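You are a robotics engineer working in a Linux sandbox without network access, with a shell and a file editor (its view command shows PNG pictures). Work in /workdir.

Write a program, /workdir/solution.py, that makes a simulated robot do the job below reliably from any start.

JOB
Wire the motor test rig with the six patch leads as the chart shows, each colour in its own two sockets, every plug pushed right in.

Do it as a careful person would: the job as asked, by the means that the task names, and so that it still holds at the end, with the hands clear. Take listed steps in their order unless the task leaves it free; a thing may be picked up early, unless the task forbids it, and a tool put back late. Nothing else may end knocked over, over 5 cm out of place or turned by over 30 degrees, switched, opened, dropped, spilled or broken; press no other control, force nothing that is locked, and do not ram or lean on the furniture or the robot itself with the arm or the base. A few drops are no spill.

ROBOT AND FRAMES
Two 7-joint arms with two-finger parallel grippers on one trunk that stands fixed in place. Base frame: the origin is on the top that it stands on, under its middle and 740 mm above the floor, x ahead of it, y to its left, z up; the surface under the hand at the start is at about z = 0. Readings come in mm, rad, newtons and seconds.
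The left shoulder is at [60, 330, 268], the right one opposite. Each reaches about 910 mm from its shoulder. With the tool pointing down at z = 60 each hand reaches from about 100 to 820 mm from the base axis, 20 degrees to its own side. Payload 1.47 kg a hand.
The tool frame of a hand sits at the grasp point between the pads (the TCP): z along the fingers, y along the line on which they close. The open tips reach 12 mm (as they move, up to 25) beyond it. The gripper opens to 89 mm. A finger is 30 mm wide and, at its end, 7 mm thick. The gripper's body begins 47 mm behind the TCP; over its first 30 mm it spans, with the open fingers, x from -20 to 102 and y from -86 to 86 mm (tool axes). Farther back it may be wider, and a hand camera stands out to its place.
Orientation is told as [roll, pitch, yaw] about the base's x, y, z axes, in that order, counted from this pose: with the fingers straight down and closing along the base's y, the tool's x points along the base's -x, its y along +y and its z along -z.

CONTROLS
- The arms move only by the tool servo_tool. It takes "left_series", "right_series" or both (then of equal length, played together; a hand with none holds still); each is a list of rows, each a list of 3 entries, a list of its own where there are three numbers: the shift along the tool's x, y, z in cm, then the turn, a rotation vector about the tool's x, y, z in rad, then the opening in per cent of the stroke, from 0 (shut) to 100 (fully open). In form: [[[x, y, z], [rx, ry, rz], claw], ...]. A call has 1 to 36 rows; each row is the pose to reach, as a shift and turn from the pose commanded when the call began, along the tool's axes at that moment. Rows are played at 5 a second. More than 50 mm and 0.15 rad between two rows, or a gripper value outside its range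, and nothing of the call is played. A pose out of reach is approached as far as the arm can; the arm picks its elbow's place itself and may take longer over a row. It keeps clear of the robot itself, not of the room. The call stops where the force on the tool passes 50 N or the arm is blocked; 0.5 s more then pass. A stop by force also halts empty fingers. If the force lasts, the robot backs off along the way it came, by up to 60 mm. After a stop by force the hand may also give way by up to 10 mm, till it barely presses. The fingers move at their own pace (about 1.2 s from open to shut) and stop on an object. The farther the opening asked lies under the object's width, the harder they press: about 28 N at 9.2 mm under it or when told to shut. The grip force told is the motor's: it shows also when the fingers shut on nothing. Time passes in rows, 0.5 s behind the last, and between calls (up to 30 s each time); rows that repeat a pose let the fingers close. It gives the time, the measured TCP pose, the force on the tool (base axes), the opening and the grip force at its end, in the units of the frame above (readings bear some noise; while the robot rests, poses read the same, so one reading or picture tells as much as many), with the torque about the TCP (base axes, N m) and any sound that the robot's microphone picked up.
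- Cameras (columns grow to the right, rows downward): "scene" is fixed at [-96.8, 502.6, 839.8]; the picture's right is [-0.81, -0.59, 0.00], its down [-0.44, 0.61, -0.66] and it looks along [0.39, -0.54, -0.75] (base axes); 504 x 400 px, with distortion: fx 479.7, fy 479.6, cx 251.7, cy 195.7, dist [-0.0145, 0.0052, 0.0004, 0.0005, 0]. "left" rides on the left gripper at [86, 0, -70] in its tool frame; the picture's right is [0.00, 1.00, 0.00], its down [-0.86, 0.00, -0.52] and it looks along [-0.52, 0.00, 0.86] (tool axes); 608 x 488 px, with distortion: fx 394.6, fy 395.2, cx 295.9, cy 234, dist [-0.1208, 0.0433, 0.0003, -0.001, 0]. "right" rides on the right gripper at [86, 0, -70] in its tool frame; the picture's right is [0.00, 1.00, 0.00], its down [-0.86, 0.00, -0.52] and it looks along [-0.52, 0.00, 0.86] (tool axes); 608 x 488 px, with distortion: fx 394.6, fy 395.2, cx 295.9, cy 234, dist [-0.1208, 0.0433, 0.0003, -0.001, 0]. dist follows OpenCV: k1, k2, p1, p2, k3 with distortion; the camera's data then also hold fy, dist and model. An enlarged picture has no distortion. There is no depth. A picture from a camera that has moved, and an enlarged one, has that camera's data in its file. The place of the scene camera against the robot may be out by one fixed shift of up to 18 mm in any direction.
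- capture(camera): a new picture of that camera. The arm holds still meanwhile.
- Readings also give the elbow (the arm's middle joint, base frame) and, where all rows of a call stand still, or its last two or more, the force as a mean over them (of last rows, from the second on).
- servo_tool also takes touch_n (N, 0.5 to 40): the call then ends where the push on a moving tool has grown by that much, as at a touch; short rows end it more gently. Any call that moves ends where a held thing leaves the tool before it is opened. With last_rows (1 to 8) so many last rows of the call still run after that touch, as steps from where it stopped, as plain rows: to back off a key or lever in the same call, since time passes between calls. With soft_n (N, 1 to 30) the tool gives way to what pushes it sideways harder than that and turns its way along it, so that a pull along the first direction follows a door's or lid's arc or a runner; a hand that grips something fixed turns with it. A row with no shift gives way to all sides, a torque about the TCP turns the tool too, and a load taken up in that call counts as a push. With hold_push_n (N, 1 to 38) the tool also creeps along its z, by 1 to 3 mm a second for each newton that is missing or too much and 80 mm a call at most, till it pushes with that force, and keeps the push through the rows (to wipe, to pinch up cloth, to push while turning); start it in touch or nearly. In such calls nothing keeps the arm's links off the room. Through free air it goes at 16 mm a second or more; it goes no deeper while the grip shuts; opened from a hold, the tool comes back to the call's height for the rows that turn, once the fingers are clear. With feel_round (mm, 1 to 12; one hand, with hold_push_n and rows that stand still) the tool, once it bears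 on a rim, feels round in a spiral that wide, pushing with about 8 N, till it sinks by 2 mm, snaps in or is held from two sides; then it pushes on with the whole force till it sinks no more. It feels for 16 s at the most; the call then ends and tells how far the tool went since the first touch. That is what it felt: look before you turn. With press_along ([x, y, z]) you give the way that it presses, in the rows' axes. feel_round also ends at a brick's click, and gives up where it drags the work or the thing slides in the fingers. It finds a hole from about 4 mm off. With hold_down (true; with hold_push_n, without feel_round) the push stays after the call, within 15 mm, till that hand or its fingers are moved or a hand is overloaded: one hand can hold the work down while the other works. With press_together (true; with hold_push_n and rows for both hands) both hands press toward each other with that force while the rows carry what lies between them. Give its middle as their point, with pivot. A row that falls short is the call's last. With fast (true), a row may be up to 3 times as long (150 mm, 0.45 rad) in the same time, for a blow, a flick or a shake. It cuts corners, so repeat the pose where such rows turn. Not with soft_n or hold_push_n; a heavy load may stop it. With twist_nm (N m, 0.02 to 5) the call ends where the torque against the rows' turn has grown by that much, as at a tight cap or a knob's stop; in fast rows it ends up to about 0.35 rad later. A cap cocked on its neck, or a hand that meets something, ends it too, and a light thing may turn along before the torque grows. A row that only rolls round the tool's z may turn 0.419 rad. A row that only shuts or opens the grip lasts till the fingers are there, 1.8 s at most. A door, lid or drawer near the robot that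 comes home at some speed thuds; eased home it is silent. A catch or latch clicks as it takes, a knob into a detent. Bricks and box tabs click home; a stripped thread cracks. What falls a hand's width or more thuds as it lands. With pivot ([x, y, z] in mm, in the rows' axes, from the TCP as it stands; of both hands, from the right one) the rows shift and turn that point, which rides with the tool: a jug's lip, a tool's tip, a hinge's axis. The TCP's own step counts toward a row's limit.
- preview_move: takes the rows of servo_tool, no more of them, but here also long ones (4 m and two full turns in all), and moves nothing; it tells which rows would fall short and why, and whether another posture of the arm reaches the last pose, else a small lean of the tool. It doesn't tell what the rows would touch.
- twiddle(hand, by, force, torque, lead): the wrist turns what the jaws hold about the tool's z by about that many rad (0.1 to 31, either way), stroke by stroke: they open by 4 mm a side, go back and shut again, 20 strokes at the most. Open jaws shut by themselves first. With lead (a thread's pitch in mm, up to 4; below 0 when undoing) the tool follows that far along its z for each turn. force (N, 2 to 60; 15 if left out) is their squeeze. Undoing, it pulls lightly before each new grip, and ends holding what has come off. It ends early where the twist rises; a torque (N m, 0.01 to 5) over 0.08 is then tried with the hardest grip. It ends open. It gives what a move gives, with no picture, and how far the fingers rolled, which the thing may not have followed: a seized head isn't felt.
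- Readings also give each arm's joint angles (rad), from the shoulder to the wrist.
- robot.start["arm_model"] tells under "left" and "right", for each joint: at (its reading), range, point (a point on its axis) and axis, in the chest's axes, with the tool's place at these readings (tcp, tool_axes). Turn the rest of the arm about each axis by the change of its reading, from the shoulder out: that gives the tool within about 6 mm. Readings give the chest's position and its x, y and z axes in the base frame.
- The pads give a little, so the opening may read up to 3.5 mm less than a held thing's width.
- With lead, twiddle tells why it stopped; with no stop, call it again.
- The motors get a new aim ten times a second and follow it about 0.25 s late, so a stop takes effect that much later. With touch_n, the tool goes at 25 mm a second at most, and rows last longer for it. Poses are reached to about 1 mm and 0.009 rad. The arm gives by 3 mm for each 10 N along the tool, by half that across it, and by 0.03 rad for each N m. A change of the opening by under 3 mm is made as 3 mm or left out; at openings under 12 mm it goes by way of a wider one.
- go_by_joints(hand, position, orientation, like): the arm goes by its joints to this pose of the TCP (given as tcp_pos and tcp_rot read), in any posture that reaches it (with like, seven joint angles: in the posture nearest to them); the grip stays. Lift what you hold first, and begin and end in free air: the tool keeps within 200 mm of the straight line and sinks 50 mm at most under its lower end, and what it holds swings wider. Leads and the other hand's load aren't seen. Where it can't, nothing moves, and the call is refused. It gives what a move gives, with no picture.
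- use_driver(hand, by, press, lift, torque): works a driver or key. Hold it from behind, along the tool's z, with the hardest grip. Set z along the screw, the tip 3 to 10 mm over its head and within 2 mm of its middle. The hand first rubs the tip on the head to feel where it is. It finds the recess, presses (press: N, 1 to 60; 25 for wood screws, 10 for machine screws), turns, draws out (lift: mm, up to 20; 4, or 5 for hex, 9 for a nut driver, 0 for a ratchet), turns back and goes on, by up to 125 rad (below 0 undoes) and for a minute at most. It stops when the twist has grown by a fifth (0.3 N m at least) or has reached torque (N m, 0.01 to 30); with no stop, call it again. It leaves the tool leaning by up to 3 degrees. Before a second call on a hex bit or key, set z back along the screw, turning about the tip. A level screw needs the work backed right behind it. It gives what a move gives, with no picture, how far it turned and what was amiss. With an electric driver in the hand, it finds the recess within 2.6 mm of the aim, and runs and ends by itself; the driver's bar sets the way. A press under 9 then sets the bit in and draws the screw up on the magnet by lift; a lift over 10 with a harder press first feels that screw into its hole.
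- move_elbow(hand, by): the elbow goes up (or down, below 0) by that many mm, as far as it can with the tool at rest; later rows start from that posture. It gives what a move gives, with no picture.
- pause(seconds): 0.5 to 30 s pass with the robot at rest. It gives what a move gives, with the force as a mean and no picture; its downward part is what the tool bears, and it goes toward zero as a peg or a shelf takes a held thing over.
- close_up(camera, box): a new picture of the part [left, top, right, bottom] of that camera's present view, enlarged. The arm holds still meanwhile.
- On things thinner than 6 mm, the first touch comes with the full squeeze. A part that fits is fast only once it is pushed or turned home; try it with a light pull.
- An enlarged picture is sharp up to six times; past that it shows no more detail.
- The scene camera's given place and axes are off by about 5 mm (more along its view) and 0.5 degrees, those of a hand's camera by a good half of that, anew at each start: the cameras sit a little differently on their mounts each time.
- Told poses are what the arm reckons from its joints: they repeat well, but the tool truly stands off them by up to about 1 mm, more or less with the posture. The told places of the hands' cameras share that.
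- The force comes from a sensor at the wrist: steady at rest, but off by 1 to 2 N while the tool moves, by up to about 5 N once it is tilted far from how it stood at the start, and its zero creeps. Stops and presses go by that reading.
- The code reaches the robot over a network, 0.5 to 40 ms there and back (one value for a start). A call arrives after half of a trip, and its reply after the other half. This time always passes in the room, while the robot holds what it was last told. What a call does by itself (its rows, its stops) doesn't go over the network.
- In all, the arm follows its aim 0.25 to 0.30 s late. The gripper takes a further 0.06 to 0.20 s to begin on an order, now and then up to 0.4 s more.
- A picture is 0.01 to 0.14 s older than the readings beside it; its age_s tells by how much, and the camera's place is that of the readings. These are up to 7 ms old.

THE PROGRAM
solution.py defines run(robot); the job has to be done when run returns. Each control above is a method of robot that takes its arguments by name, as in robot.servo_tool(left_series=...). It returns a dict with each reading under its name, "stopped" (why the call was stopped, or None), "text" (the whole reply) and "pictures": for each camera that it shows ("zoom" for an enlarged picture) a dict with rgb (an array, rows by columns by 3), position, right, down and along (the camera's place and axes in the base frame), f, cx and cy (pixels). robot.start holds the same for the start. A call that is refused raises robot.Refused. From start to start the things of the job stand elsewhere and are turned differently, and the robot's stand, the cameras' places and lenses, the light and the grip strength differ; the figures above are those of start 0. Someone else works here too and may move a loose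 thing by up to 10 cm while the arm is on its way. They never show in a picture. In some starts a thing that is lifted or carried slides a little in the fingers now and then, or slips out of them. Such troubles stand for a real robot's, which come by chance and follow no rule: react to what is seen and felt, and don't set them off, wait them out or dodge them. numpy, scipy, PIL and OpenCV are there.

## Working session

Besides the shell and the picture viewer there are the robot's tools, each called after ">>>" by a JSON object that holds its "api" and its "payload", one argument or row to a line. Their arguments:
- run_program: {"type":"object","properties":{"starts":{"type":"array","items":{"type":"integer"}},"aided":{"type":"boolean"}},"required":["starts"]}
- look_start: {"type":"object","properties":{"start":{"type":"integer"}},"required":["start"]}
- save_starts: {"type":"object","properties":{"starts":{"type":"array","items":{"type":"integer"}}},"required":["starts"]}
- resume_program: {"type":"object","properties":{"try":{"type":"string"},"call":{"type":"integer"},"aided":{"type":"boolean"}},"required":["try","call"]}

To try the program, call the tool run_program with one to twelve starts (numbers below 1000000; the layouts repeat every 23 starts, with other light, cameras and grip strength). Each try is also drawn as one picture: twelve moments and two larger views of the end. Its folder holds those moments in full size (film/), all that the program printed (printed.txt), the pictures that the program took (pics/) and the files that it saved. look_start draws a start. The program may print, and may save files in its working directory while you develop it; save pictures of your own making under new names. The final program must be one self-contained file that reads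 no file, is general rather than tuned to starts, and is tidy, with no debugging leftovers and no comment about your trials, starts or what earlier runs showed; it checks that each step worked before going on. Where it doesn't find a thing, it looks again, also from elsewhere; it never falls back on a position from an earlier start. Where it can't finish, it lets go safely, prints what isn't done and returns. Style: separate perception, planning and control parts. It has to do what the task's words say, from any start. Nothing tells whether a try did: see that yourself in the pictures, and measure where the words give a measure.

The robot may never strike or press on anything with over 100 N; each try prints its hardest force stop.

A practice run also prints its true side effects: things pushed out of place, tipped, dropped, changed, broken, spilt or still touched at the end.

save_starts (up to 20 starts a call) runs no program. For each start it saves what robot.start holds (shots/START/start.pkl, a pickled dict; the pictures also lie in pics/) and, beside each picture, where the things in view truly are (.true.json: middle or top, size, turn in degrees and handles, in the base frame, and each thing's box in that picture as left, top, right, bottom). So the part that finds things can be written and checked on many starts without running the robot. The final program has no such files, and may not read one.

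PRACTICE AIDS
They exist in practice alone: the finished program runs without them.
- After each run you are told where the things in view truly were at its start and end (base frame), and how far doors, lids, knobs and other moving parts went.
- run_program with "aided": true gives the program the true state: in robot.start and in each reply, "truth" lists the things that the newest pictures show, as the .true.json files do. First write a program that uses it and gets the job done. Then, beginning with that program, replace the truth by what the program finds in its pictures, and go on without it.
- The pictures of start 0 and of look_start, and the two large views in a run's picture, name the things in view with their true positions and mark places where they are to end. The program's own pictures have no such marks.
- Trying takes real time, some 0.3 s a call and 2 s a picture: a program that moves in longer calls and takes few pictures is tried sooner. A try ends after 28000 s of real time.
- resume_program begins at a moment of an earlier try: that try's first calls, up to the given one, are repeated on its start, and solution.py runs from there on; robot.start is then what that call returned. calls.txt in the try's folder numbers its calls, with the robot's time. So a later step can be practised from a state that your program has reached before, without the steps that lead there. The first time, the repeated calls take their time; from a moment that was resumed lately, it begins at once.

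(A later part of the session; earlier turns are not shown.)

```bash
cd /workdir; cat src/d_plug.py src/f_chart.py
```

```text
# ======================================================================
# Perception: the pose of a plug, from its outline
# ======================================================================
# A plug's frame sits where the boot meets the axis: x along the boot, z along the pin.

BODY_RADIUS, BODY_TOP, BODY_FOOT, FACE_RADIUS = 6.0, -15.0, 9.0, 5.2
BODY_MIDDLE = (BODY_TOP + BODY_FOOT) / 2
PIN_RADIUS, PIN_TIP = 1.85, 25.0
BOOT_END = 16.0
CABLE_RADIUS = 1.6
BODY, HEAD, FOOT, BOOT, PIN, DOT, FACE = range(7)
WIDE_REACHES, FINE_REACHES = (2.5, 2.5, 2.0, 2.0, 1.6, 1.6), (1.2, 0.9, 0.7, 0.5, 0.5)


class Plug:
    def __init__(self, origin, frame, score=0.0, evidence=0.0, slides=None):
        self.origin, self.frame, self.score, self.evidence = np.asarray(origin, float), frame, score, evidence
        self.slides = slides
        self.boot, self.pin = frame[:, 0], frame[:, 2]
        self.tip = self.origin + PIN_TIP * self.pin
        self.boot_end = self.origin + BOOT_END * self.boot
        self.top = self.origin + BODY_TOP * self.pin
        self.middle = self.origin + BODY_MIDDLE * self.pin
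        self.tilt = float(np.arccos(np.clip(-self.pin[2], -1, 1)))

    def moved(self, shift):
        return Plug(self.origin + shift, self.frame, self.score, self.evidence, self.slides)

    def turned(self, spin, shift):
        return Plug(spin @ self.origin + shift, spin @ self.frame, self.score)

    def seen_from(self, pose):
        """The plug in the axes of the tool at a pose."""
        frame = frames_of(pose)
        return Plug((self.origin - pose[:3]) @ frame, frame.T @ self.frame, self.score)

    def carried_to(self, pose):
        """A plug that is given in the tool's axes, with the tool at a pose."""
        return Plug(carried(pose, self.origin[None])[0], frames_of(pose) @ self.frame, self.score)

    def skin(self):
        """Points on the rims of the body and at the pin's tip."""
        rim = BODY_RADIUS * level(np.arange(24) * np.pi / 12)
        points = np.vstack([rim + (BODY_TOP + 0.7) * UP, rim + (BODY_FOOT - 0.7) * UP, rim / 4 + (PIN_TIP - 1) * UP])
        return points @ self.frame.T + self.origin


def seated_plug(socket, boot):
    """A plug that is right home in a socket, with its boot at about this heading."""
    boot = level(boot)
    return Plug(socket + BODY_FOOT * UP, np.c_[boot, np.cross(-UP, boot), -UP])


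def _passes_cylinder(points, rays, axis, radius, low, high):
    """Whether the lines through the points cut a finite cylinder round a frame axis."""
    across = [i for i in range(3) if i != axis]
    p, d = points[..., across], rays[..., across]
    dd = (d * d).sum(-1) + 1e-9
    middle = -(p * d).sum(-1) / dd
    room = middle ** 2 - ((p * p).sum(-1) - radius ** 2) / dd
    centre = points[..., axis] + middle * rays[..., axis]
    reach = np.sqrt(np.maximum(room, 0)) * np.abs(rays[..., axis])
    return (room > 0) & (centre + reach > low) & (centre - reach < high)


def plug_outline(eyes, step):
    """Outline points, their outward normals, lengths and parts, for camera places in the plug's frame."""
    eyes = eyes[:, None, :]
    pieces = []

    def sides(part, axis, low, high, radii):
        along = np.linspace(low, high, max(2, int((high - low) / step) + 1))
        direction = np.eye(3)[axis]
        spine = along[:, None] * direction
        normal = np.cross(direction, unit(spine - eyes))
        length = np.linalg.norm(normal, axis=-1) * (high - low) / len(along)
        radius = np.linspace(*radii, len(along))[:, None]
        for sign in (1, -1):
            pieces.append((spine + sign * radius * unit(normal), sign * unit(normal), length, part))

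    def rim(part, z, outward, radius, bevel):
        angles = np.linspace(0, 2 * np.pi, max(8, int(2 * np.pi * radius / step)), endpoint=False)
        radial = np.stack([np.cos(angles), np.sin(angles), 0 * angles], -1)
        spine = (radius - bevel) * radial + (z - outward * bevel) * UP
        sight = unit(spine - eyes)
        normal = np.cross(np.cross(UP, radial), sight)
        length = np.linalg.norm(normal, axis=-1) * 2 * np.pi * radius / len(angles)
        normal = unit(normal) * np.sign((normal * (radial + 1e-3 * outward * UP)).sum(-1))[..., None]
        facing = sight[..., 2] * outward < -0.25
        outer = normal[..., 2] * outward > 0
        shown = {DOT: facing, FACE: facing & ~(outer & (np.abs(normal[..., 2]) > 0.05))}.get(part, outer)
        pieces.append((spine + 0.85 * bevel * normal, normal, length * shown, part))

    sides(BODY, 2, BODY_TOP + 1.5, BODY_FOOT - 1.5, (BODY_RADIUS, BODY_RADIUS))
    rim(HEAD, BODY_TOP, -1, BODY_RADIUS, 1.0)
    rim(FOOT, BODY_FOOT, 1, BODY_RADIUS, 1.0)
    sides(BOOT, 0, 7.0, BOOT_END - 0.5, (3.1, 2.35))
    sides(PIN, 2, BODY_FOOT + 1.0, PIN_TIP - 2.5, (PIN_RADIUS, PIN_RADIUS))
    rim(PIN, PIN_TIP, 1, 1.6, 1.0)
    rim(DOT, BODY_TOP, -1, 2.0, 0.0)
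    rim(FACE, BODY_TOP, -1, FACE_RADIUS, 0.0)

    points, normals, lengths = (np.concatenate([p[i] for p in pieces], 1) for i in range(3))
    parts = np.concatenate([np.full(p[0].shape[1], p[3]) for p in pieces])
    rays = unit(points - eyes)
    on_body = _passes_cylinder(points, rays, 2, BODY_RADIUS, BODY_TOP, BODY_FOOT)
    on_boot = _passes_cylinder(points, rays, 0, 3.2, 4.0, BOOT_END)
    on_head = _passes_cylinder(points, rays, 2, BODY_RADIUS + 0.35, BODY_TOP + 1, BODY_TOP + 2)
    from_above = rays[..., 2] > 0
    hidden = np.select([parts <= HEAD, parts == FOOT, parts == BOOT, parts == PIN],
                       [on_boot, on_boot | (on_head & from_above), on_body, on_body & from_above], False)
    return points, normals, lengths * ~hidden, parts


def edge_channels(rgb):
    """Log brightness and two log colour ratios: steps in them don't depend on the light."""
    log = np.log(rgb.astype(np.float32) + 12.0)
    r, g, b = log[..., 0], log[..., 1], log[..., 2]
    return np.dstack([(r + g + b) / 3, 2.0 * (r - g), 1.5 * ((r + g) / 2 - b)])


class PlugFitter:
    """Lays the plug's outline over one or more views; `possible` tells for each where the plug's colour may be."""

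    DIRECTIONS = 8
    INSIDE = np.vstack([grid([-2.5, 2.5], [-2.5, 2.5], [-11, -3, 5]), grid([9, 12, 15], [0], [0])])

    def __init__(self, views, possible, near):
        self.views, self.possible = views, possible
        self.scales = [v.px_per_mm(near) for v in views]
        self.channels = [cv2.GaussianBlur(edge_channels(v.rgb), (0, 0), max(0.7, 0.08 * s))
                         for v, s in zip(views, self.scales)]
        self._edge_maps = {}

    def edge_map(self, i, slack):
        """Edge strength for each direction, spread over `slack` mm, and the map's scale."""
        if (i, slack) not in self._edge_maps:
            shrink = min(1.0, 4.0 / self.scales[i])
            small = cv2.resize(self.channels[i], None, fx=shrink, fy=shrink, interpolation=cv2.INTER_AREA)
            du, dv = cv2.Scharr(small, -1, 1, 0) / 16, cv2.Scharr(small, -1, 0, 1) / 16
            uu, vv, uv = (du * du).sum(-1), (dv * dv).sum(-1), (du * dv).sum(-1)
            angle = 0.5 * np.arctan2(2 * uv, uu - vv)
            strength = np.sqrt(uu + vv)
            strength = strength ** 2 / (strength ** 2 + 0.12 ** 2)
            radius = slack * self.scales[i] * shrink
            disc = cv2.getStructuringElement(cv2.MORPH_ELLIPSE, (2 * int(radius * 0.7) + 1,) * 2)
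            maps = [cv2.GaussianBlur(cv2.dilate((strength * np.cos(angle - a) ** 12).astype(np.float32), disc),
                                     (0, 0), 0.5 * radius)
                    for a in np.arange(self.DIRECTIONS) * np.pi / self.DIRECTIONS]
            self._edge_maps[i, slack] = np.array(maps), shrink
        return self._edge_maps[i, slack]

    def outline(self, view, origins, frames, step):
        eyes = np.einsum("nji,nj->ni", frames, view.position - origins)
        points, normals, lengths, parts = plug_outline(eyes, step)
        points = points @ frames.transpose(0, 2, 1) + origins[:, None]
        uv = view.project(points)
        outward = view.project(points + 0.1 * normals @ frames.transpose(0, 2, 1)) - uv
        return points, uv, unit(outward), lengths * self.telling(points, parts), parts

    def telling(self, points, parts):
        """Which of the outline's points are to be relied on."""
        return parts != FACE

    def colour_share(self, origins, frames):
        """How much of the body and boot has the plug's colour, for many poses."""
        points = self.INSIDE @ frames.transpose(0, 2, 1) + origins[:, None]
        return np.mean([sample(image, view.project(points)).mean(1) for view, image in zip(self.views, self.possible)], 0)

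    def rough_scores(self, origins, frames, slack):
        """Mean edge strength along the outline for many poses."""
        total = np.zeros(len(origins))
        for i, view in enumerate(self.views):
            maps, shrink = self.edge_map(i, slack)
            for a in range(0, len(origins), 2000):
                _, uv, normal, lengths, _ = self.outline(view, origins[a:a + 2000], frames[a:a + 2000], 3.5)
                k = np.round(np.arctan2(normal[..., 1], normal[..., 0]) * self.DIRECTIONS / np.pi).astype(int)
                u = np.clip((uv[..., 0] + 0.5) * shrink, 0, maps.shape[2] - 1).astype(int)
                v = np.clip((uv[..., 1] + 0.5) * shrink, 0, maps.shape[1] - 1).astype(int)
                found = maps[k % self.DIRECTIONS, v, u] * view.contains(uv)
                total[a:a + 2000] += (found * lengths).sum(1) / (lengths.sum(1) + 20)
        return total / len(self.views)

    def nearest_edges(self, i, uv, normal, reach):
        """For each outline point, the offset in mm of the best edge across it, and its strength."""
        offsets = np.linspace(-reach, reach, 25)
        scale = self.scales[i]
        places = uv[:, None] + offsets[:, None] * scale * normal[:, None]
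        half = max(1.0, 0.15 * scale) * normal[:, None]
        step = np.linalg.norm(sample(self.channels[i], places + half) - sample(self.channels[i], places - half), axis=-1)
        merit = np.sqrt(step) * (1 - 0.35 * (offsets / reach) ** 2)
        merit[:, 1:-1] *= (step[:, 1:-1] >= step[:, :-2]) & (step[:, 1:-1] >= step[:, 2:])
        best = merit[:, 1:-1].argmax(1) + 1
        rows = np.arange(len(uv))
        strength = step[rows, best] * (merit[rows, best] > 0)
        return offsets[best], strength ** 2 / (strength ** 2 + 0.07 ** 2)

    def refine(self, origin, frame, prior=None, reaches=WIDE_REACHES + FINE_REACHES):
        """Gauss-Newton steps toward the edges; each view may slide a little. `prior` maps a pose to extra residuals."""
        count = len(self.views)
        slides = np.zeros((count, 2))
        for reach in reaches:
            rows, gaps = [0.8 * np.eye(6 + 2 * count)[6:]], [-0.8 * slides.ravel()]
            for i, view in enumerate(self.views):
                points, uv, normal, lengths = (a[0] for a in self.outline(view, origin[None], frame[None], 1.0)[:4])
                offset, strength = self.nearest_edges(i, uv + slides[i] * self.scales[i], normal, reach)
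                root = np.sqrt(lengths * strength * view.contains(uv, 2) / (1 + (offset / (0.45 * reach)) ** 2))
                shift = np.stack([((view.project(points + 0.1 * e) - uv) * normal).sum(-1) for e in np.eye(3)], -1)
                shift /= 0.1 * self.scales[i]
                rates = [shift, np.cross(points - origin, shift) / 15, np.kron(np.eye(count)[i], normal)]
                rows.append(np.hstack(rates) * root[:, None])
                gaps.append(offset * root)
            if prior is not None:
                now = prior(origin, frame)
                moved = [prior(origin + e[:3], turn(e[3:6] / 15) @ frame) for e in 0.1 * np.eye(6 + 2 * count)]
                rows.append((np.array(moved) - now).T / 0.1)
                gaps.append(-now)
            jacobian, gap = np.vstack(rows), np.concatenate(gaps)
            change = np.linalg.solve(jacobian.T @ jacobian + 0.03 * np.eye(6 + 2 * count), jacobian.T @ gap)
            origin, frame = origin + change[:3], turn(change[3:6] / 15) @ frame
            slides += change[6:].reshape(-1, 2)
        return self.judged(origin[None], frame[None], slides)[0]

    def judged(self, origins, frames, slides):
        """Plugs with the share of their outline that lies on edges as score, and with all that speaks for them."""
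        matched, whole, boot = np.zeros((3, len(origins)))
        for i, view in enumerate(self.views):
            _, uv, normal, lengths, parts = self.outline(view, origins, frames, 1.0)
            uv += slides[i] * self.scales[i]
            tolerance = max(0.35, 1.0 / self.scales[i])
            offset, strength = self.nearest_edges(i, uv.reshape(-1, 2), normal.reshape(-1, 2), 3 * tolerance)
            good = (strength * np.exp(-0.5 * (offset / tolerance) ** 2)).reshape(lengths.shape) * view.contains(uv, 2)
            matched += (good * lengths).sum(1)
            whole += lengths.sum(1)
            inward = sample(self.possible[i], uv - 0.9 * self.scales[i] * normal)
            boot += ((inward - 0.6) * lengths * (parts == BOOT)).sum(1)
        matched *= 0.4 + 0.6 * self.colour_share(origins, frames)
        evidence = (matched - 0.42 * whole + boot - 1.5 * (slides ** 2).sum()) / len(self.views)
        return [Plug(*values, slides) for values in zip(origins, frames, matched / (whole + 10 * len(slides)), evidence)]

    def best_twin(self, plug, prior=None):
        """The best of the poses that share the plug's body: spun about its axis, or end over end."""
        spins = plug.frame @ turn(np.arange(24)[:, None] * np.pi / 12 * UP)
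        for frames in (spins, spins * [1, -1, -1]):
            twins = self.judged(plug.middle - BODY_MIDDLE * frames[:, :, 2], frames, plug.slides)
            twin = max(twins, key=lambda p: p.evidence)
            plug = max(plug, self.refine(twin.origin, twin.frame, prior), key=lambda p: p.evidence)
        return plug

    def best_of(self, origins, frames, slack, tries, prior=None):
        """Refines the best few, mutually different, of many poses and returns the winner."""
        shares = self.colour_share(origins, frames)
        kept = np.argsort(-shares)[:3000]
        origins, frames = origins[kept], frames[kept]
        scores = self.rough_scores(origins, frames, slack) * (0.4 + 0.6 * shares[kept])
        marks = np.hstack([origins + PIN_TIP * frames[:, :, 2], origins + BOOT_END * frames[:, :, 0]])
        plugs = []
        for _ in range(tries):
            k = scores.argmax()
            plugs.append(self.refine(origins[k], frames[k], prior=prior))
            scores[np.linalg.norm(marks - marks[k], axis=1) < 7.0] = -1
        return max(plugs, key=lambda p: p.evidence)


# ======================================================================
# Perception: the chart, a scale drawing of the rig with a dot of a lead's colour on each socket
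# ======================================================================

CHART_LEAN, CHART_HEIGHT, CHART_HALF_WIDTH = np.radians(30.0), 265.0, 210.0
DRAWING_SCALE, DRAWING_MIDDLE, DOT_RADIUS = 0.943, 159.0, 7.0


class Chart:
    """The leaning board; `foot` is the middle of its lower edge and `yaw` the way that it leans."""

    def __init__(self, foot, yaw, half_width=CHART_HALF_WIDTH, lean=CHART_LEAN):
        self.foot, self.yaw, self.half_width = np.asarray(foot, float), yaw, half_width
        self.left = level(yaw + np.pi / 2)
        self.upward = np.sin(lean) * level(yaw) + np.cos(lean) * UP
        self.facing = np.cross(self.upward, self.left)

    def drawn(self, xy):
        """Where the drawing shows places of the rig."""
        xy = DRAWING_SCALE * np.asarray(xy, float)
        return self.foot + (xy[..., :1] + DRAWING_MIDDLE) * self.upward + xy[..., 1:2] * self.left

    def distance(self, points):
        offset = points - self.foot
        return corner_distance(offset @ self.facing, np.abs(offset @ self.left) - self.half_width,
                               offset[..., 2] - CHART_HEIGHT)

    def hides(self, eye, point):
        before, behind = (np.array([eye, point]) - self.foot) @ self.facing
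        if before * behind > 0:
            return False
        offset = eye + (point - eye) * before / (before - behind) - self.foot
        return abs(offset @ self.left) < self.half_width and offset[2] < CHART_HEIGHT


def locate_chart(view, rig):
    """The chart, from the outlines of the modules in its drawing; and the share of them that the view shows."""
    outlines = np.vstack([np.linspace(corner, following, int(np.linalg.norm(np.subtract(corner, following)) / 7))
                          for x0, x1, y0, y1, _ in MODULES
                          for corner, following in itertools.pairwise([(x0, y0), (x1, y0), (x1, y1), (x0, y1), (x0, y0)])])
    grey = cv2.GaussianBlur(np.log(view.rgb.mean(-1).astype(np.float32) + 10), (0, 0), 0.6)
    dark = np.clip((cv2.morphologyEx(grey, cv2.MORPH_BLACKHAT, disc(2)) - 0.03) / 0.08, 0, 1)
    lines = dark - 0.7 * cv2.blur(dark, (15, 15))

    def chart_at(values):
        return Chart(rig.to_base(values[:3]), rig.place[2] + values[3] / 200, lean=CHART_LEAN + values[4] / 200)

    def fit(values, image):
        return sample(image, view.project(chart_at(values).drawn(outlines))).mean() - 1e-4 * (values[2] - 6) ** 2

    blurred = [cv2.GaussianBlur(lines, (0, 0), sigma) for sigma in (3.0, 1.5, 0.7)]
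    shifts = lifted(grid(np.arange(120, 250, 6), np.arange(-100, 101, 4)), 0)
    guesses = []
    for yaw in np.arange(-40, 41, 8):
        points = chart_at([0, 0, 6, yaw, 0]).drawn(outlines) + (shifts @ rig.axes.T)[:, None]
        scores = sample(blurred[0], view.project(points)).mean(1)
        guesses.append((scores.max(), np.r_[shifts[scores.argmax(), :2], 6, yaw, 0]))
    found = []
    for _, values in sorted(guesses, key=lambda guess: -guess[0])[:3]:
        for image, step in zip(blurred, (4.0, 2.0, 1.0)):
            simplex = values + np.vstack([np.zeros(5), step * np.eye(5)])
            values = minimize(lambda v: -fit(v, image), values, method="Nelder-Mead",
                              options=dict(initial_simplex=simplex, xatol=0.2, fatol=1e-3)).x
        found.append(values)
    chart = chart_at(max(found, key=lambda values: fit(values, blurred[-1])))
    return chart, float((sample(cv2.dilate(dark, disc(1)), view.project(chart.drawn(outlines))) > 0.4).mean())


def read_chart(view, chart):
    """The two sockets of each colour, or None where the dots are not plain."""
    places = np.array(list(SOCKETS.values()), float)[:, None]
    around = level(np.arange(16) * np.pi / 8)[:, :2] * DOT_RADIUS
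    dots = np.median(log_colours(sample(view.rgb, view.project(chart.drawn(places + 0.45 * around)))), 1)
    paper = np.percentile(log_colours(sample(view.rgb, view.project(chart.drawn(places + 1.6 * around)))).max(-1), 70, 1)
    likeness = hue_likeness(dots)
    plain = 1 - np.max(list(likeness.values()), 0)
    darkness = sigmoid((paper - dots.max(-1) - 0.6) / 0.1)
    likeness.update(black=plain * darkness, white=plain * (1 - darkness))
    named = np.array([likeness[colour] for colour in COLOURS]).argmax(0)
    wiring = {colour: [name for name, k in zip(SOCKETS, named) if COLOURS[k] == colour] for colour in COLOURS}
    return wiring if all(len(names) == 2 for names in wiring.values()) else None
```

```bash
cd /workdir; sed -n 1,139p src/g_arm.py; sed -n '1,117p;149,194p' src/i_grasp.py
```

```text
# ======================================================================
# Planning: the arms' kinematics and the room round them
# ======================================================================

CAMERA_PLACE = np.array([86.0, 0.0, -70.0])
CAMERA_AXES = np.column_stack([[0, 1, 0], unit([-0.856, 0, -0.517]), unit([-0.517, 0, 0.856])])
FINGER_HALF_WIDTH, FINGER_THICKNESS = 15.0, 7.0


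def finger_reach(opening):
    """How far the finger ends stand beyond the TCP."""
    return float(np.interp(opening, [0, 12, 25, 53, 89], [24.2, 24.8, 24.6, 21.7, 11.8]))


def hand_boxes(opening):
    """The gripper as boxes in the tool's axes: x from, x to, y from, y to, z from, z to."""
    gap, end = opening / 2, finger_reach(opening)
    finger = [(-15, 15, gap, gap + FINGER_THICKNESS, end - 39, end),
              (-8, 8, gap, gap + 13.5, end - 39, end - 9),
              (-14, 14, gap + 3, gap + 19, -47, end - 39),
              (-7, 7, gap + 15, gap + 32, -47, end - 48),
              (-7, 7, gap + 30, 0.68 * gap + 56, -62, -36)]
    mirrored = [(x0, x1, -y1, -y0, z0, z1) for x0, x1, y0, y1, z0, z1 in finger]
    body = [(-22, 31, -54, 54, -77, -47), (-36, 37, -54, 54, -160, -77), (-56, -30, -30, 30, -121, -83),
            (74, 97, -13, 13, -88, -65), (85, 109, -13, 13, -100, -78)]
    return np.array(finger + mirrored + body, float)


@functools.cache
def hand_points(opening, spacing=12.0):
    """Points along the edges and end faces of the gripper's boxes."""
    points = []
    for box in hand_boxes(opening):
        size = spacing * (1.0 if box[5] > -45 else 2.0)
        ticks = [np.linspace(box[2 * i], box[2 * i + 1], int(np.ceil((box[2 * i + 1] - box[2 * i]) / size)) + 1)
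                 for i in range(3)]
        inside = grid(*ticks)
        faces = (inside == box[0::2]) | (inside == box[1::2])
        points.append(inside[(faces.sum(1) >= 2) | (inside[:, 2] == box[5])])
    return np.vstack(points)


class Kinematics:
    """One arm's joints, for many postures at once."""

    def __init__(self, start, hand):
        model, chest = start["arm_model"][hand], np.array(start["chest position"], float)
        axes = np.array(start["chest axes"], float)
        self.rest, self.limits = np.array(model["at"]), np.array(model["range"])
        self.points, self.axes = np.array(model["point"]) @ axes + chest, unit(np.array(model["axis"]) @ axes)
        self.tcp, self.tool = np.array(model["tcp"]) @ axes + chest, (np.array(model["tool_axes"]) @ axes).T
        self.crosses = [np.cross(np.eye(3), axis) for axis in self.axes]
        self.shoulder, self.sense = self.points[0], np.sign(self.axes[0, 2])

    def forward(self, joints):
        """TCPs, tool frames, and a point on and the direction of each joint's axis."""
        frame, shift = np.tile(np.eye(3), (len(joints), 1, 1)), np.zeros((len(joints), 3))
        points, axes = np.empty((2, len(joints), 7, 3))
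        change = (joints - self.rest)[..., None, None]
        for i, cross in enumerate(self.crosses):
            points[:, i], axes[:, i] = frame @ self.points[i] + shift, frame @ self.axes[i]
            frame = frame @ (np.eye(3) + np.sin(change[:, i]) * cross + (1 - np.cos(change[:, i])) * (cross @ cross))
            shift = points[:, i] - frame @ self.points[i]
        return frame @ self.tcp + shift, frame @ self.tool, points, axes

    def approach(self, joints, poses, rounds):
        """Least joint motion toward the poses, as the servo makes it; and the error before the last round."""
        frames = frames_of(poses)
        for _ in range(rounds):
            tcp, tool, points, axes = self.forward(joints)
            error = np.hstack([(poses[..., :3] - tcp) / 300,
                               Rotation.from_matrix(frames @ tool.swapaxes(1, 2)).as_rotvec()])
            rates = np.concatenate([np.cross(axes, tcp[:, None] - points) / 300, axes], -1)
            change = (rates @ np.linalg.solve(rates.swapaxes(1, 2) @ rates + 1e-3 * np.eye(6), error[..., None]))[..., 0]
            joints = joints + change * np.minimum(1, 0.6 / (np.abs(change).max(1, keepdims=True) + 1e-9))
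        return joints, np.linalg.norm(error, axis=1)

    def postures(self, poses, present):
        """Various postures that reach the poses, and the number of the pose that each belongs to."""
        seeds = np.array([(-swivel, 0.1, swivel, 1.9, wrist, 1.1, 0.0)
                          for swivel in (-1.4, -0.7, 0.0, 0.7, 1.4) for wrist in (-1.5, 0.0, 1.5)])
        bearing = heading(poses[:, :3] - 250 * frames_of(poses)[:, :, 2] - self.shoulder)
        joints = seeds + (self.sense * bearing)[:, None, None] * np.eye(7)[0]
        joints = np.concatenate([joints, np.tile(present, (len(poses), 1, 1))], 1)
        numbers = np.repeat(np.arange(len(poses)), joints.shape[1])
        joints, wanted = joints.reshape(-1, 7), poses[numbers]
        spin = Rotation.from_matrix(self.forward(joints)[1].swapaxes(1, 2) @ frames_of(wanted)).as_quat()
        joints[:, 6] += self.sense * 2 * np.arctan2(spin[:, 2], spin[:, 3])
        joints, error = self.approach(joints, wanted, 12)
        joints[:, 0::2] = wrap(joints[:, 0::2])
        good = (error < 0.003) & (self.joint_margin(joints) > 0)
        joints, numbers = joints[good], numbers[good]
        _, first = np.unique(np.c_[numbers, np.round(joints / 0.35)], axis=0, return_index=True)
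        return joints[first], numbers[first]

    def joint_margin(self, joints):
        """Distance, as mm, from the joints' limits, a stretched elbow, an upper arm laid far back, and a wrist that is
        locked or bent the other way."""
        free = np.minimum(joints - self.limits[:, 0], self.limits[:, 1] - joints).min(-1)
        unlocked = np.hypot(joints[..., 5], np.minimum(np.abs(joints[..., 1]), np.abs(np.cos(joints[..., 4]))))
        return 250 * (np.minimum.reduce([free, joints[..., 3] - 0.45, joints[..., 1] + 1.35, unlocked - 0.08,
                                         joints[..., 5] + 0.6]) - 0.04)

    LINK_RADII = np.array([66, 66, 62, 56, 60, 62, 58, 56, 56, 50, 48, 50, 58, 50, 46, 62, 54, 30, 24, 34, 34], float)
    TOOL_SPHERES = np.array([(0, 0, -255), (0, 0, -185), (0, 0, -110), (0, 0, -55), (90, 0, -82), (0, 0, 2),
                             (0, 50, -18), (0, -50, -18)], float)
    SHOULDER, UPPER_ARM, FOREARM, WRIST, WHOLE = slice(0, 1), slice(0, 5), slice(8, 10), 12, slice(None)
    WRIST_AND_HAND, TOOL, HAND = slice(-10, None), slice(-8, None), slice(-6, None)

    def spheres(self, joints):
        """Centres of the spheres that stand for the links, their side housings and the hand."""
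        tcp, tool, points, axes = self.forward(joints)
        shoulder, upper, elbow, wrist = (points[:, i] for i in (0, 2, 3, 4))
        rise, forearm = upper - shoulder, axes[:, 4] * ((elbow - wrist) * axes[:, 4]).sum(-1, keepdims=True)
        links = [shoulder, shoulder + 65 * axes[:, 1], shoulder + 0.3 * rise + 55 * axes[:, 1],
                 shoulder + 0.45 * rise, shoulder + 0.8 * rise, elbow + 18 * axes[:, 3], elbow - 55 * axes[:, 3],
                 wrist + 0.8 * forearm - 55 * axes[:, 3], wrist + 0.78 * forearm, wrist + 0.55 * forearm,
                 wrist + 0.3 * forearm - 20 * axes[:, 5], wrist - 55 * axes[:, 5], wrist]
        return np.concatenate([np.stack(links, 1), self.TOOL_SPHERES @ tool.swapaxes(1, 2) + tcp[:, None]], 1)

    @classmethod
    def apart(cls, centres, part, other_centres, other_part):
        """Least clearance between two parts, of one arm or of both, for each posture."""
        a, b = centres[:, part], other_centres[:, other_part]
        squares = (a ** 2).sum(-1)[:, :, None] + (b ** 2).sum(-1)[:, None] - 2 * a @ b.swapaxes(1, 2)
        return (np.sqrt(np.maximum(squares, 0)) - cls.LINK_RADII[part, None] - cls.LINK_RADII[other_part]).min((1, 2))


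def segment_distance(points, a, b):
    along = np.clip((points - a) @ (b - a) / ((b - a) @ (b - a) + 1e-9), 0, 1)
    return np.linalg.norm(points - a - along[..., None] * (b - a), axis=-1)


class Room:
    """Clearances from the furniture and from the robot itself; `joints` holds both arms' present postures."""

    POST = [((0, 0, 0), (0, 0, 70), 52), ((55, 0, 90), (-90, 0, 90), 40),
            ((-24, 0, 100), (-165, 0, 720), 24), ((-165, 0, 720), (-60, 0, 980), 60)]

# ======================================================================
# Planning: how to take hold of a plug or a cable
# ======================================================================
# A plug is held by the upper half of its body, with the fingers slanting by up to 62 degrees to the pin.
# So one that lies flat can be picked up and then stood in a socket without a change of grip.

OPENING, AIR_OPENING, CABLE_OPENING = 18.0, 25.0, 12.5
FINGER_END, PAD_INSET = 24.8, 1.0
SLANTS = np.radians([0, 20, 35, 45, 55, 62])
HAND_POINTS = hand_points(OPENING)
PLUG_SPHERES = np.array([(0, 0, z, BODY_RADIUS) for z in (-13, -8, -3, 2, 7)] + [(0, 0, z, 2) for z in (12, 18, 24)])
BOOT_SPHERES = np.array([(7, 0, 0, 3.1), (10, 0, 0, 2.85), (13, 0, 0, 2.6), (16, 0, 0, 2.35)])


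def finger_gaps(points, radii, inner, opening):
    """How far spheres, in the tool's axes, are from the room that the fingers sweep between two openings."""
    x, y, z = np.abs(points[..., 0]), np.abs(points[..., 1]), points[..., 2]
    gaps = [corner_distance(x - x1, np.maximum(inner / 2 - y, y - y1), z - z1) for _, x1, _, y1, _, z1 in hand_boxes(opening)[:2]]
    return (np.minimum(*gaps) - radii).min(-1)


def furniture_costs(room, poses, opening=OPENING):
    """The cost of the hand's nearness to the furniture; the fingertips may come down on a surface."""
    points = carried(poses, hand_points(opening))
    tips = hand_points(opening)[:, 2] > 15
    beside = room.furniture_distance(points[:, tips] + 3 * UP).min(1) - 2.2
    rest = np.minimum(room.furniture_distance(points[:, ~tips]), room.stand_distance(points[:, ~tips]) - 8).min(1)
    return np.where((beside > 0) & (rest > 3.5), np.clip(1 - rest / 12, 0, 1) ** 2, np.inf)


def cramp_costs(room, poses):
    """The cost of the wrist's being so near a shoulder that neither arm can well get there."""
    wrists = carried(poses, Kinematics.TOOL_SPHERES[:1])
    shoulders = np.array([arm.shoulder for arm in room.kinematics.values()])
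    return 0.4 * tightness(np.linalg.norm(wrists - shoulders, axis=-1).min(1) - 222)


def plug_costs(poses, others):
    """The cost of the hand's coming down on or near other plugs."""
    if not others:
        return np.zeros(len(poses))
    points = carried(poses, HAND_POINTS)
    places = np.vstack([[p.top + 3 * p.pin, p.origin + 5 * p.pin, p.tip - 6 * p.pin - 3 * UP] for p in others])
    across, nearest = cKDTree(places[:, :2]).query(points[..., :2])
    gaps = np.hypot(across, np.maximum(points[..., 2] - places[nearest, 2], 0)).min(1) - BODY_RADIUS
    return 4.0 * np.clip(1 - gaps / 7, 0, 1.5) ** 2


def clutter_costs(clutter, rig, poses, inner, opening):
    """The cost of leads under the fingers, or between them and what they are to close on."""
    ys = np.arange(inner, opening / 2 + FINGER_THICKNESS + 0.6, 1.7)
    faces = np.vstack([grid(np.linspace(-15, 15, 16), ys, [FINGER_END]), grid([-15, 15], ys, FINGER_END - np.arange(2, 16, 2)),
                       grid(np.linspace(-8, 8, 7), opening / 2 + np.array([10, 13]), [FINGER_END - 9])])
    faces = np.vstack([faces, faces * [1, -1, 1]])
    points = carried(poses, faces)
    telling = (points[..., 2] < rig.height(points) + 4.5) | (np.abs(faces[:, 1]) < opening / 2)
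    under, near = (np.clip((clutter.heights(points, margin) - points[..., 2]) / 2, 0, 1) for margin in (0, 2.5))
    return ((0.05 * under + 0.006 * near) * (1 + 3 * telling)).sum(1)


def rolled_down(plug):
    """A lying plug as it will be once a finger has come down on its slanting boot; and the angle that it rolls."""
    side = unit(np.cross(UP, plug.pin))
    side *= np.sign(side @ plug.boot)
    angle = heading(side @ plug.frame)
    if abs(plug.pin[2]) > 0.5 or plug.boot[2] < 0 or abs(angle) > np.radians(58):
        return plug, 0.0
    return Plug(plug.origin - 1.0 * abs(angle) * side, plug.frame @ turn(angle * UP), plug.score), abs(angle)


def sphere_centres(plug, table):
    return table[:, :3] @ plug.frame.T + plug.origin


def in_tool(poses, points):
    """Points in the tool's axes at each pose."""
    return (points - poses[:, None, :3]) @ frames_of(poses)


def body_grasps(plug, spins, opening):
    """Poses of the tool for holding a plug such that it can be set in a socket; for each, the length along which the
    pads bear, their gap from the boot as they shut, and a cost."""
    slant, spin, depth, across = grid(SLANTS, spins, [-5, -3.4, -1.5, 0.5, 3], [-4, 0, 2.5, 4.5, 7]).T
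    y = level(spin) @ plug.frame.T
    u = np.cross(y, plug.pin)
    cos, sin = np.cos(slant)[:, None], np.sin(slant)[:, None]
    frames = np.stack([cos * u - sin * plug.pin, y, sin * u + cos * plug.pin], -1)
    poses = pose_of(plug.origin + depth[:, None] * plug.pin - across[:, None] * frames[:, :, 0] - FINGER_END * frames[:, :, 2], frames)
    axis = in_tool(poses, plug.origin + np.arange(BODY_TOP + 1.125, BODY_FOOT - 1, 0.25)[:, None] * plug.pin)
    contact = 0.25 * ((np.abs(axis[..., 0]) < FINGER_HALF_WIDTH - 0.8) & (axis[..., 2] < FINGER_END - PAD_INSET)).sum(1)
    overhang = depth + (across + FINGER_HALF_WIDTH) * np.sin(slant) - BODY_FOOT
    boot_gap = finger_gaps(in_tool(poses, sphere_centres(plug, BOOT_SPHERES)), BOOT_SPHERES[:, 3], 2 * BODY_RADIUS, opening)
    costs = 0.1 * np.maximum(overhang - 2, 0) ** 2 + 0.3 * slant ** 2
    good = (contact > 6.5) & (overhang < 6.5) & (boot_gap > -1.3)
    return poses[good], contact[good], boot_gap[good], costs[good]


def plug_grasps(room, plug, clutter, others):
    """Poses of the tool for taking a plug from above, with their costs."""
    level_spin = heading(np.cross(UP, plug.pin) @ plug.frame) if plug.tilt > 0.5 else 0.0
    poses, contact, boot_gap, costs = body_grasps(plug, level_spin + np.radians(np.r_[0:360:15, -7, 7, 173, 187]), OPENING)
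    boot_way, body_way = (np.min([finger_gaps(in_tool(poses, sphere_centres(plug, table) - rise * UP), table[:, 3], OPENING, OPENING)
                                  for rise in range(3, 34, 5)], 0) for table in (BOOT_SPHERES, PLUG_SPHERES))
    costs += (np.maximum(12 - contact, 0) / 3.5) ** 2 + 0.15 * np.maximum(1.0 - boot_gap, 0) + 0.2 * np.maximum(3.0 - body_way, 0)
    good = (boot_way > -0.5) & (body_way > 1.2) & (frames_of(poses)[:, 2, 2] < -0.45)
    poses, costs = poses[good], costs[good]
    if len(poses):
        costs += furniture_costs(room, poses) + cramp_costs(room, poses)
    poses, costs = poses[np.isfinite(costs)], costs[np.isfinite(costs)]
    if len(poses):
        costs += plug_costs(poses, others)
    if len(poses) and clutter:
        costs += clutter_costs(clutter, room.rig, poses, BODY_RADIUS + 1.5, OPENING)
    return varied_best(poses, costs, 14 if plug.tilt > 0.5 else 36)


    kept = []
    for place in sorted(places, key=lambda place: place[3]):
        if place[2] != 2 * CABLE_RADIUS or all(np.linalg.norm(place[0] - other[0]) > 5 for other in kept):
            kept.append(place)
    return kept[:14]


def pinch_opening(width):
    return OPENING if width > BODY_RADIUS else CABLE_OPENING


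def pinches(room, clutter, plug, others, place, way, width):
    """Poses of the tool for pinching a lead at a place where it runs along the heading `way`, with their costs."""
    opening = pinch_opening(width)
    flip, turned, pitch, roll, along, aside = grid([0, np.pi], [0, 0.35, -0.35], [0, -0.35, 0.35, -0.6, 0.6, -0.9, 0.9],
                                                   [0, 0.25, -0.25, 0.45, -0.45], [-12, -10, -5, 0, 5, 10, 12], [0, 1, -1]).T
    poses = np.c_[np.zeros((len(flip), 3)), roll, pitch, way + flip + turned]
    points = np.c_[along, aside * ((opening - width) / 2 - 1.7), 0 * along + FINGER_END]
    poses[:, :3] = place - np.einsum("nij,nj->ni", frames_of(poses), points + [0, 0, -(width / 2 + 3)])
    tips = carried(poses, hand_points(opening)[hand_points(opening)[:, 2] > 15])
    poses = raised(poses, np.maximum((room.rig.height(tips, 1.0) - tips[..., 2]).max(1), 0))
    x, y, z = in_tool(poses, place[None])[:, 0].T
    thick = np.vstack([BOOT_SPHERES[:3], PLUG_SPHERES[:5]]) if width < BODY_RADIUS else BOOT_SPHERES
    gaps = np.min([finger_gaps(in_tool(poses, sphere_centres(plug, thick) - rise * UP), thick[:, 3], inner, opening)
                   for rise, inner in ((0, width + 3), (5, opening), (12, opening), (20, opening))], 0)
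    costs = (np.maximum(3 - FINGER_END + z, 0) / 4 + 2 * pitch ** 2 + 6 * roll ** 2 + width / 3 * np.abs(np.sin(turned))
             + 0.4 * np.maximum(2 - gaps, 0) + 0.25 * np.abs(y))
    good = (FINGER_END - z > 1.0) & (np.abs(x) < 12.5) & (np.abs(y) < (opening - width) / 2 - 1.2) & (gaps > -0.5)
    poses, costs = poses[good], costs[good]
    if len(poses):
        costs += furniture_costs(room, poses, opening) + cramp_costs(room, poses)
    poses, costs = poses[np.isfinite(costs)], costs[np.isfinite(costs)]
    if len(poses):
        costs += plug_costs(poses, others) + 0.5 * clutter_costs(clutter, room.rig, poses, opening / 2, opening)
    return varied_best(poses, costs, 24)


def varied_best(poses, costs, count):
    """The cheapest poses, leaving out those that are much like a cheaper one."""
    frames, kept = frames_of(poses) if len(poses) else [], []
    for k in np.argsort(costs):
        like = [j for j in kept if np.linalg.norm(frames[j] - frames[k]) < min(0.15 + 0.05 * len(kept), 0.7)
                and np.linalg.norm(poses[j, :3] - poses[k, :3]) < 20]
        if not like and np.isfinite(costs[k]) and len(kept) < count:
            kept.append(k)
    return poses[kept], costs[kept]
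```

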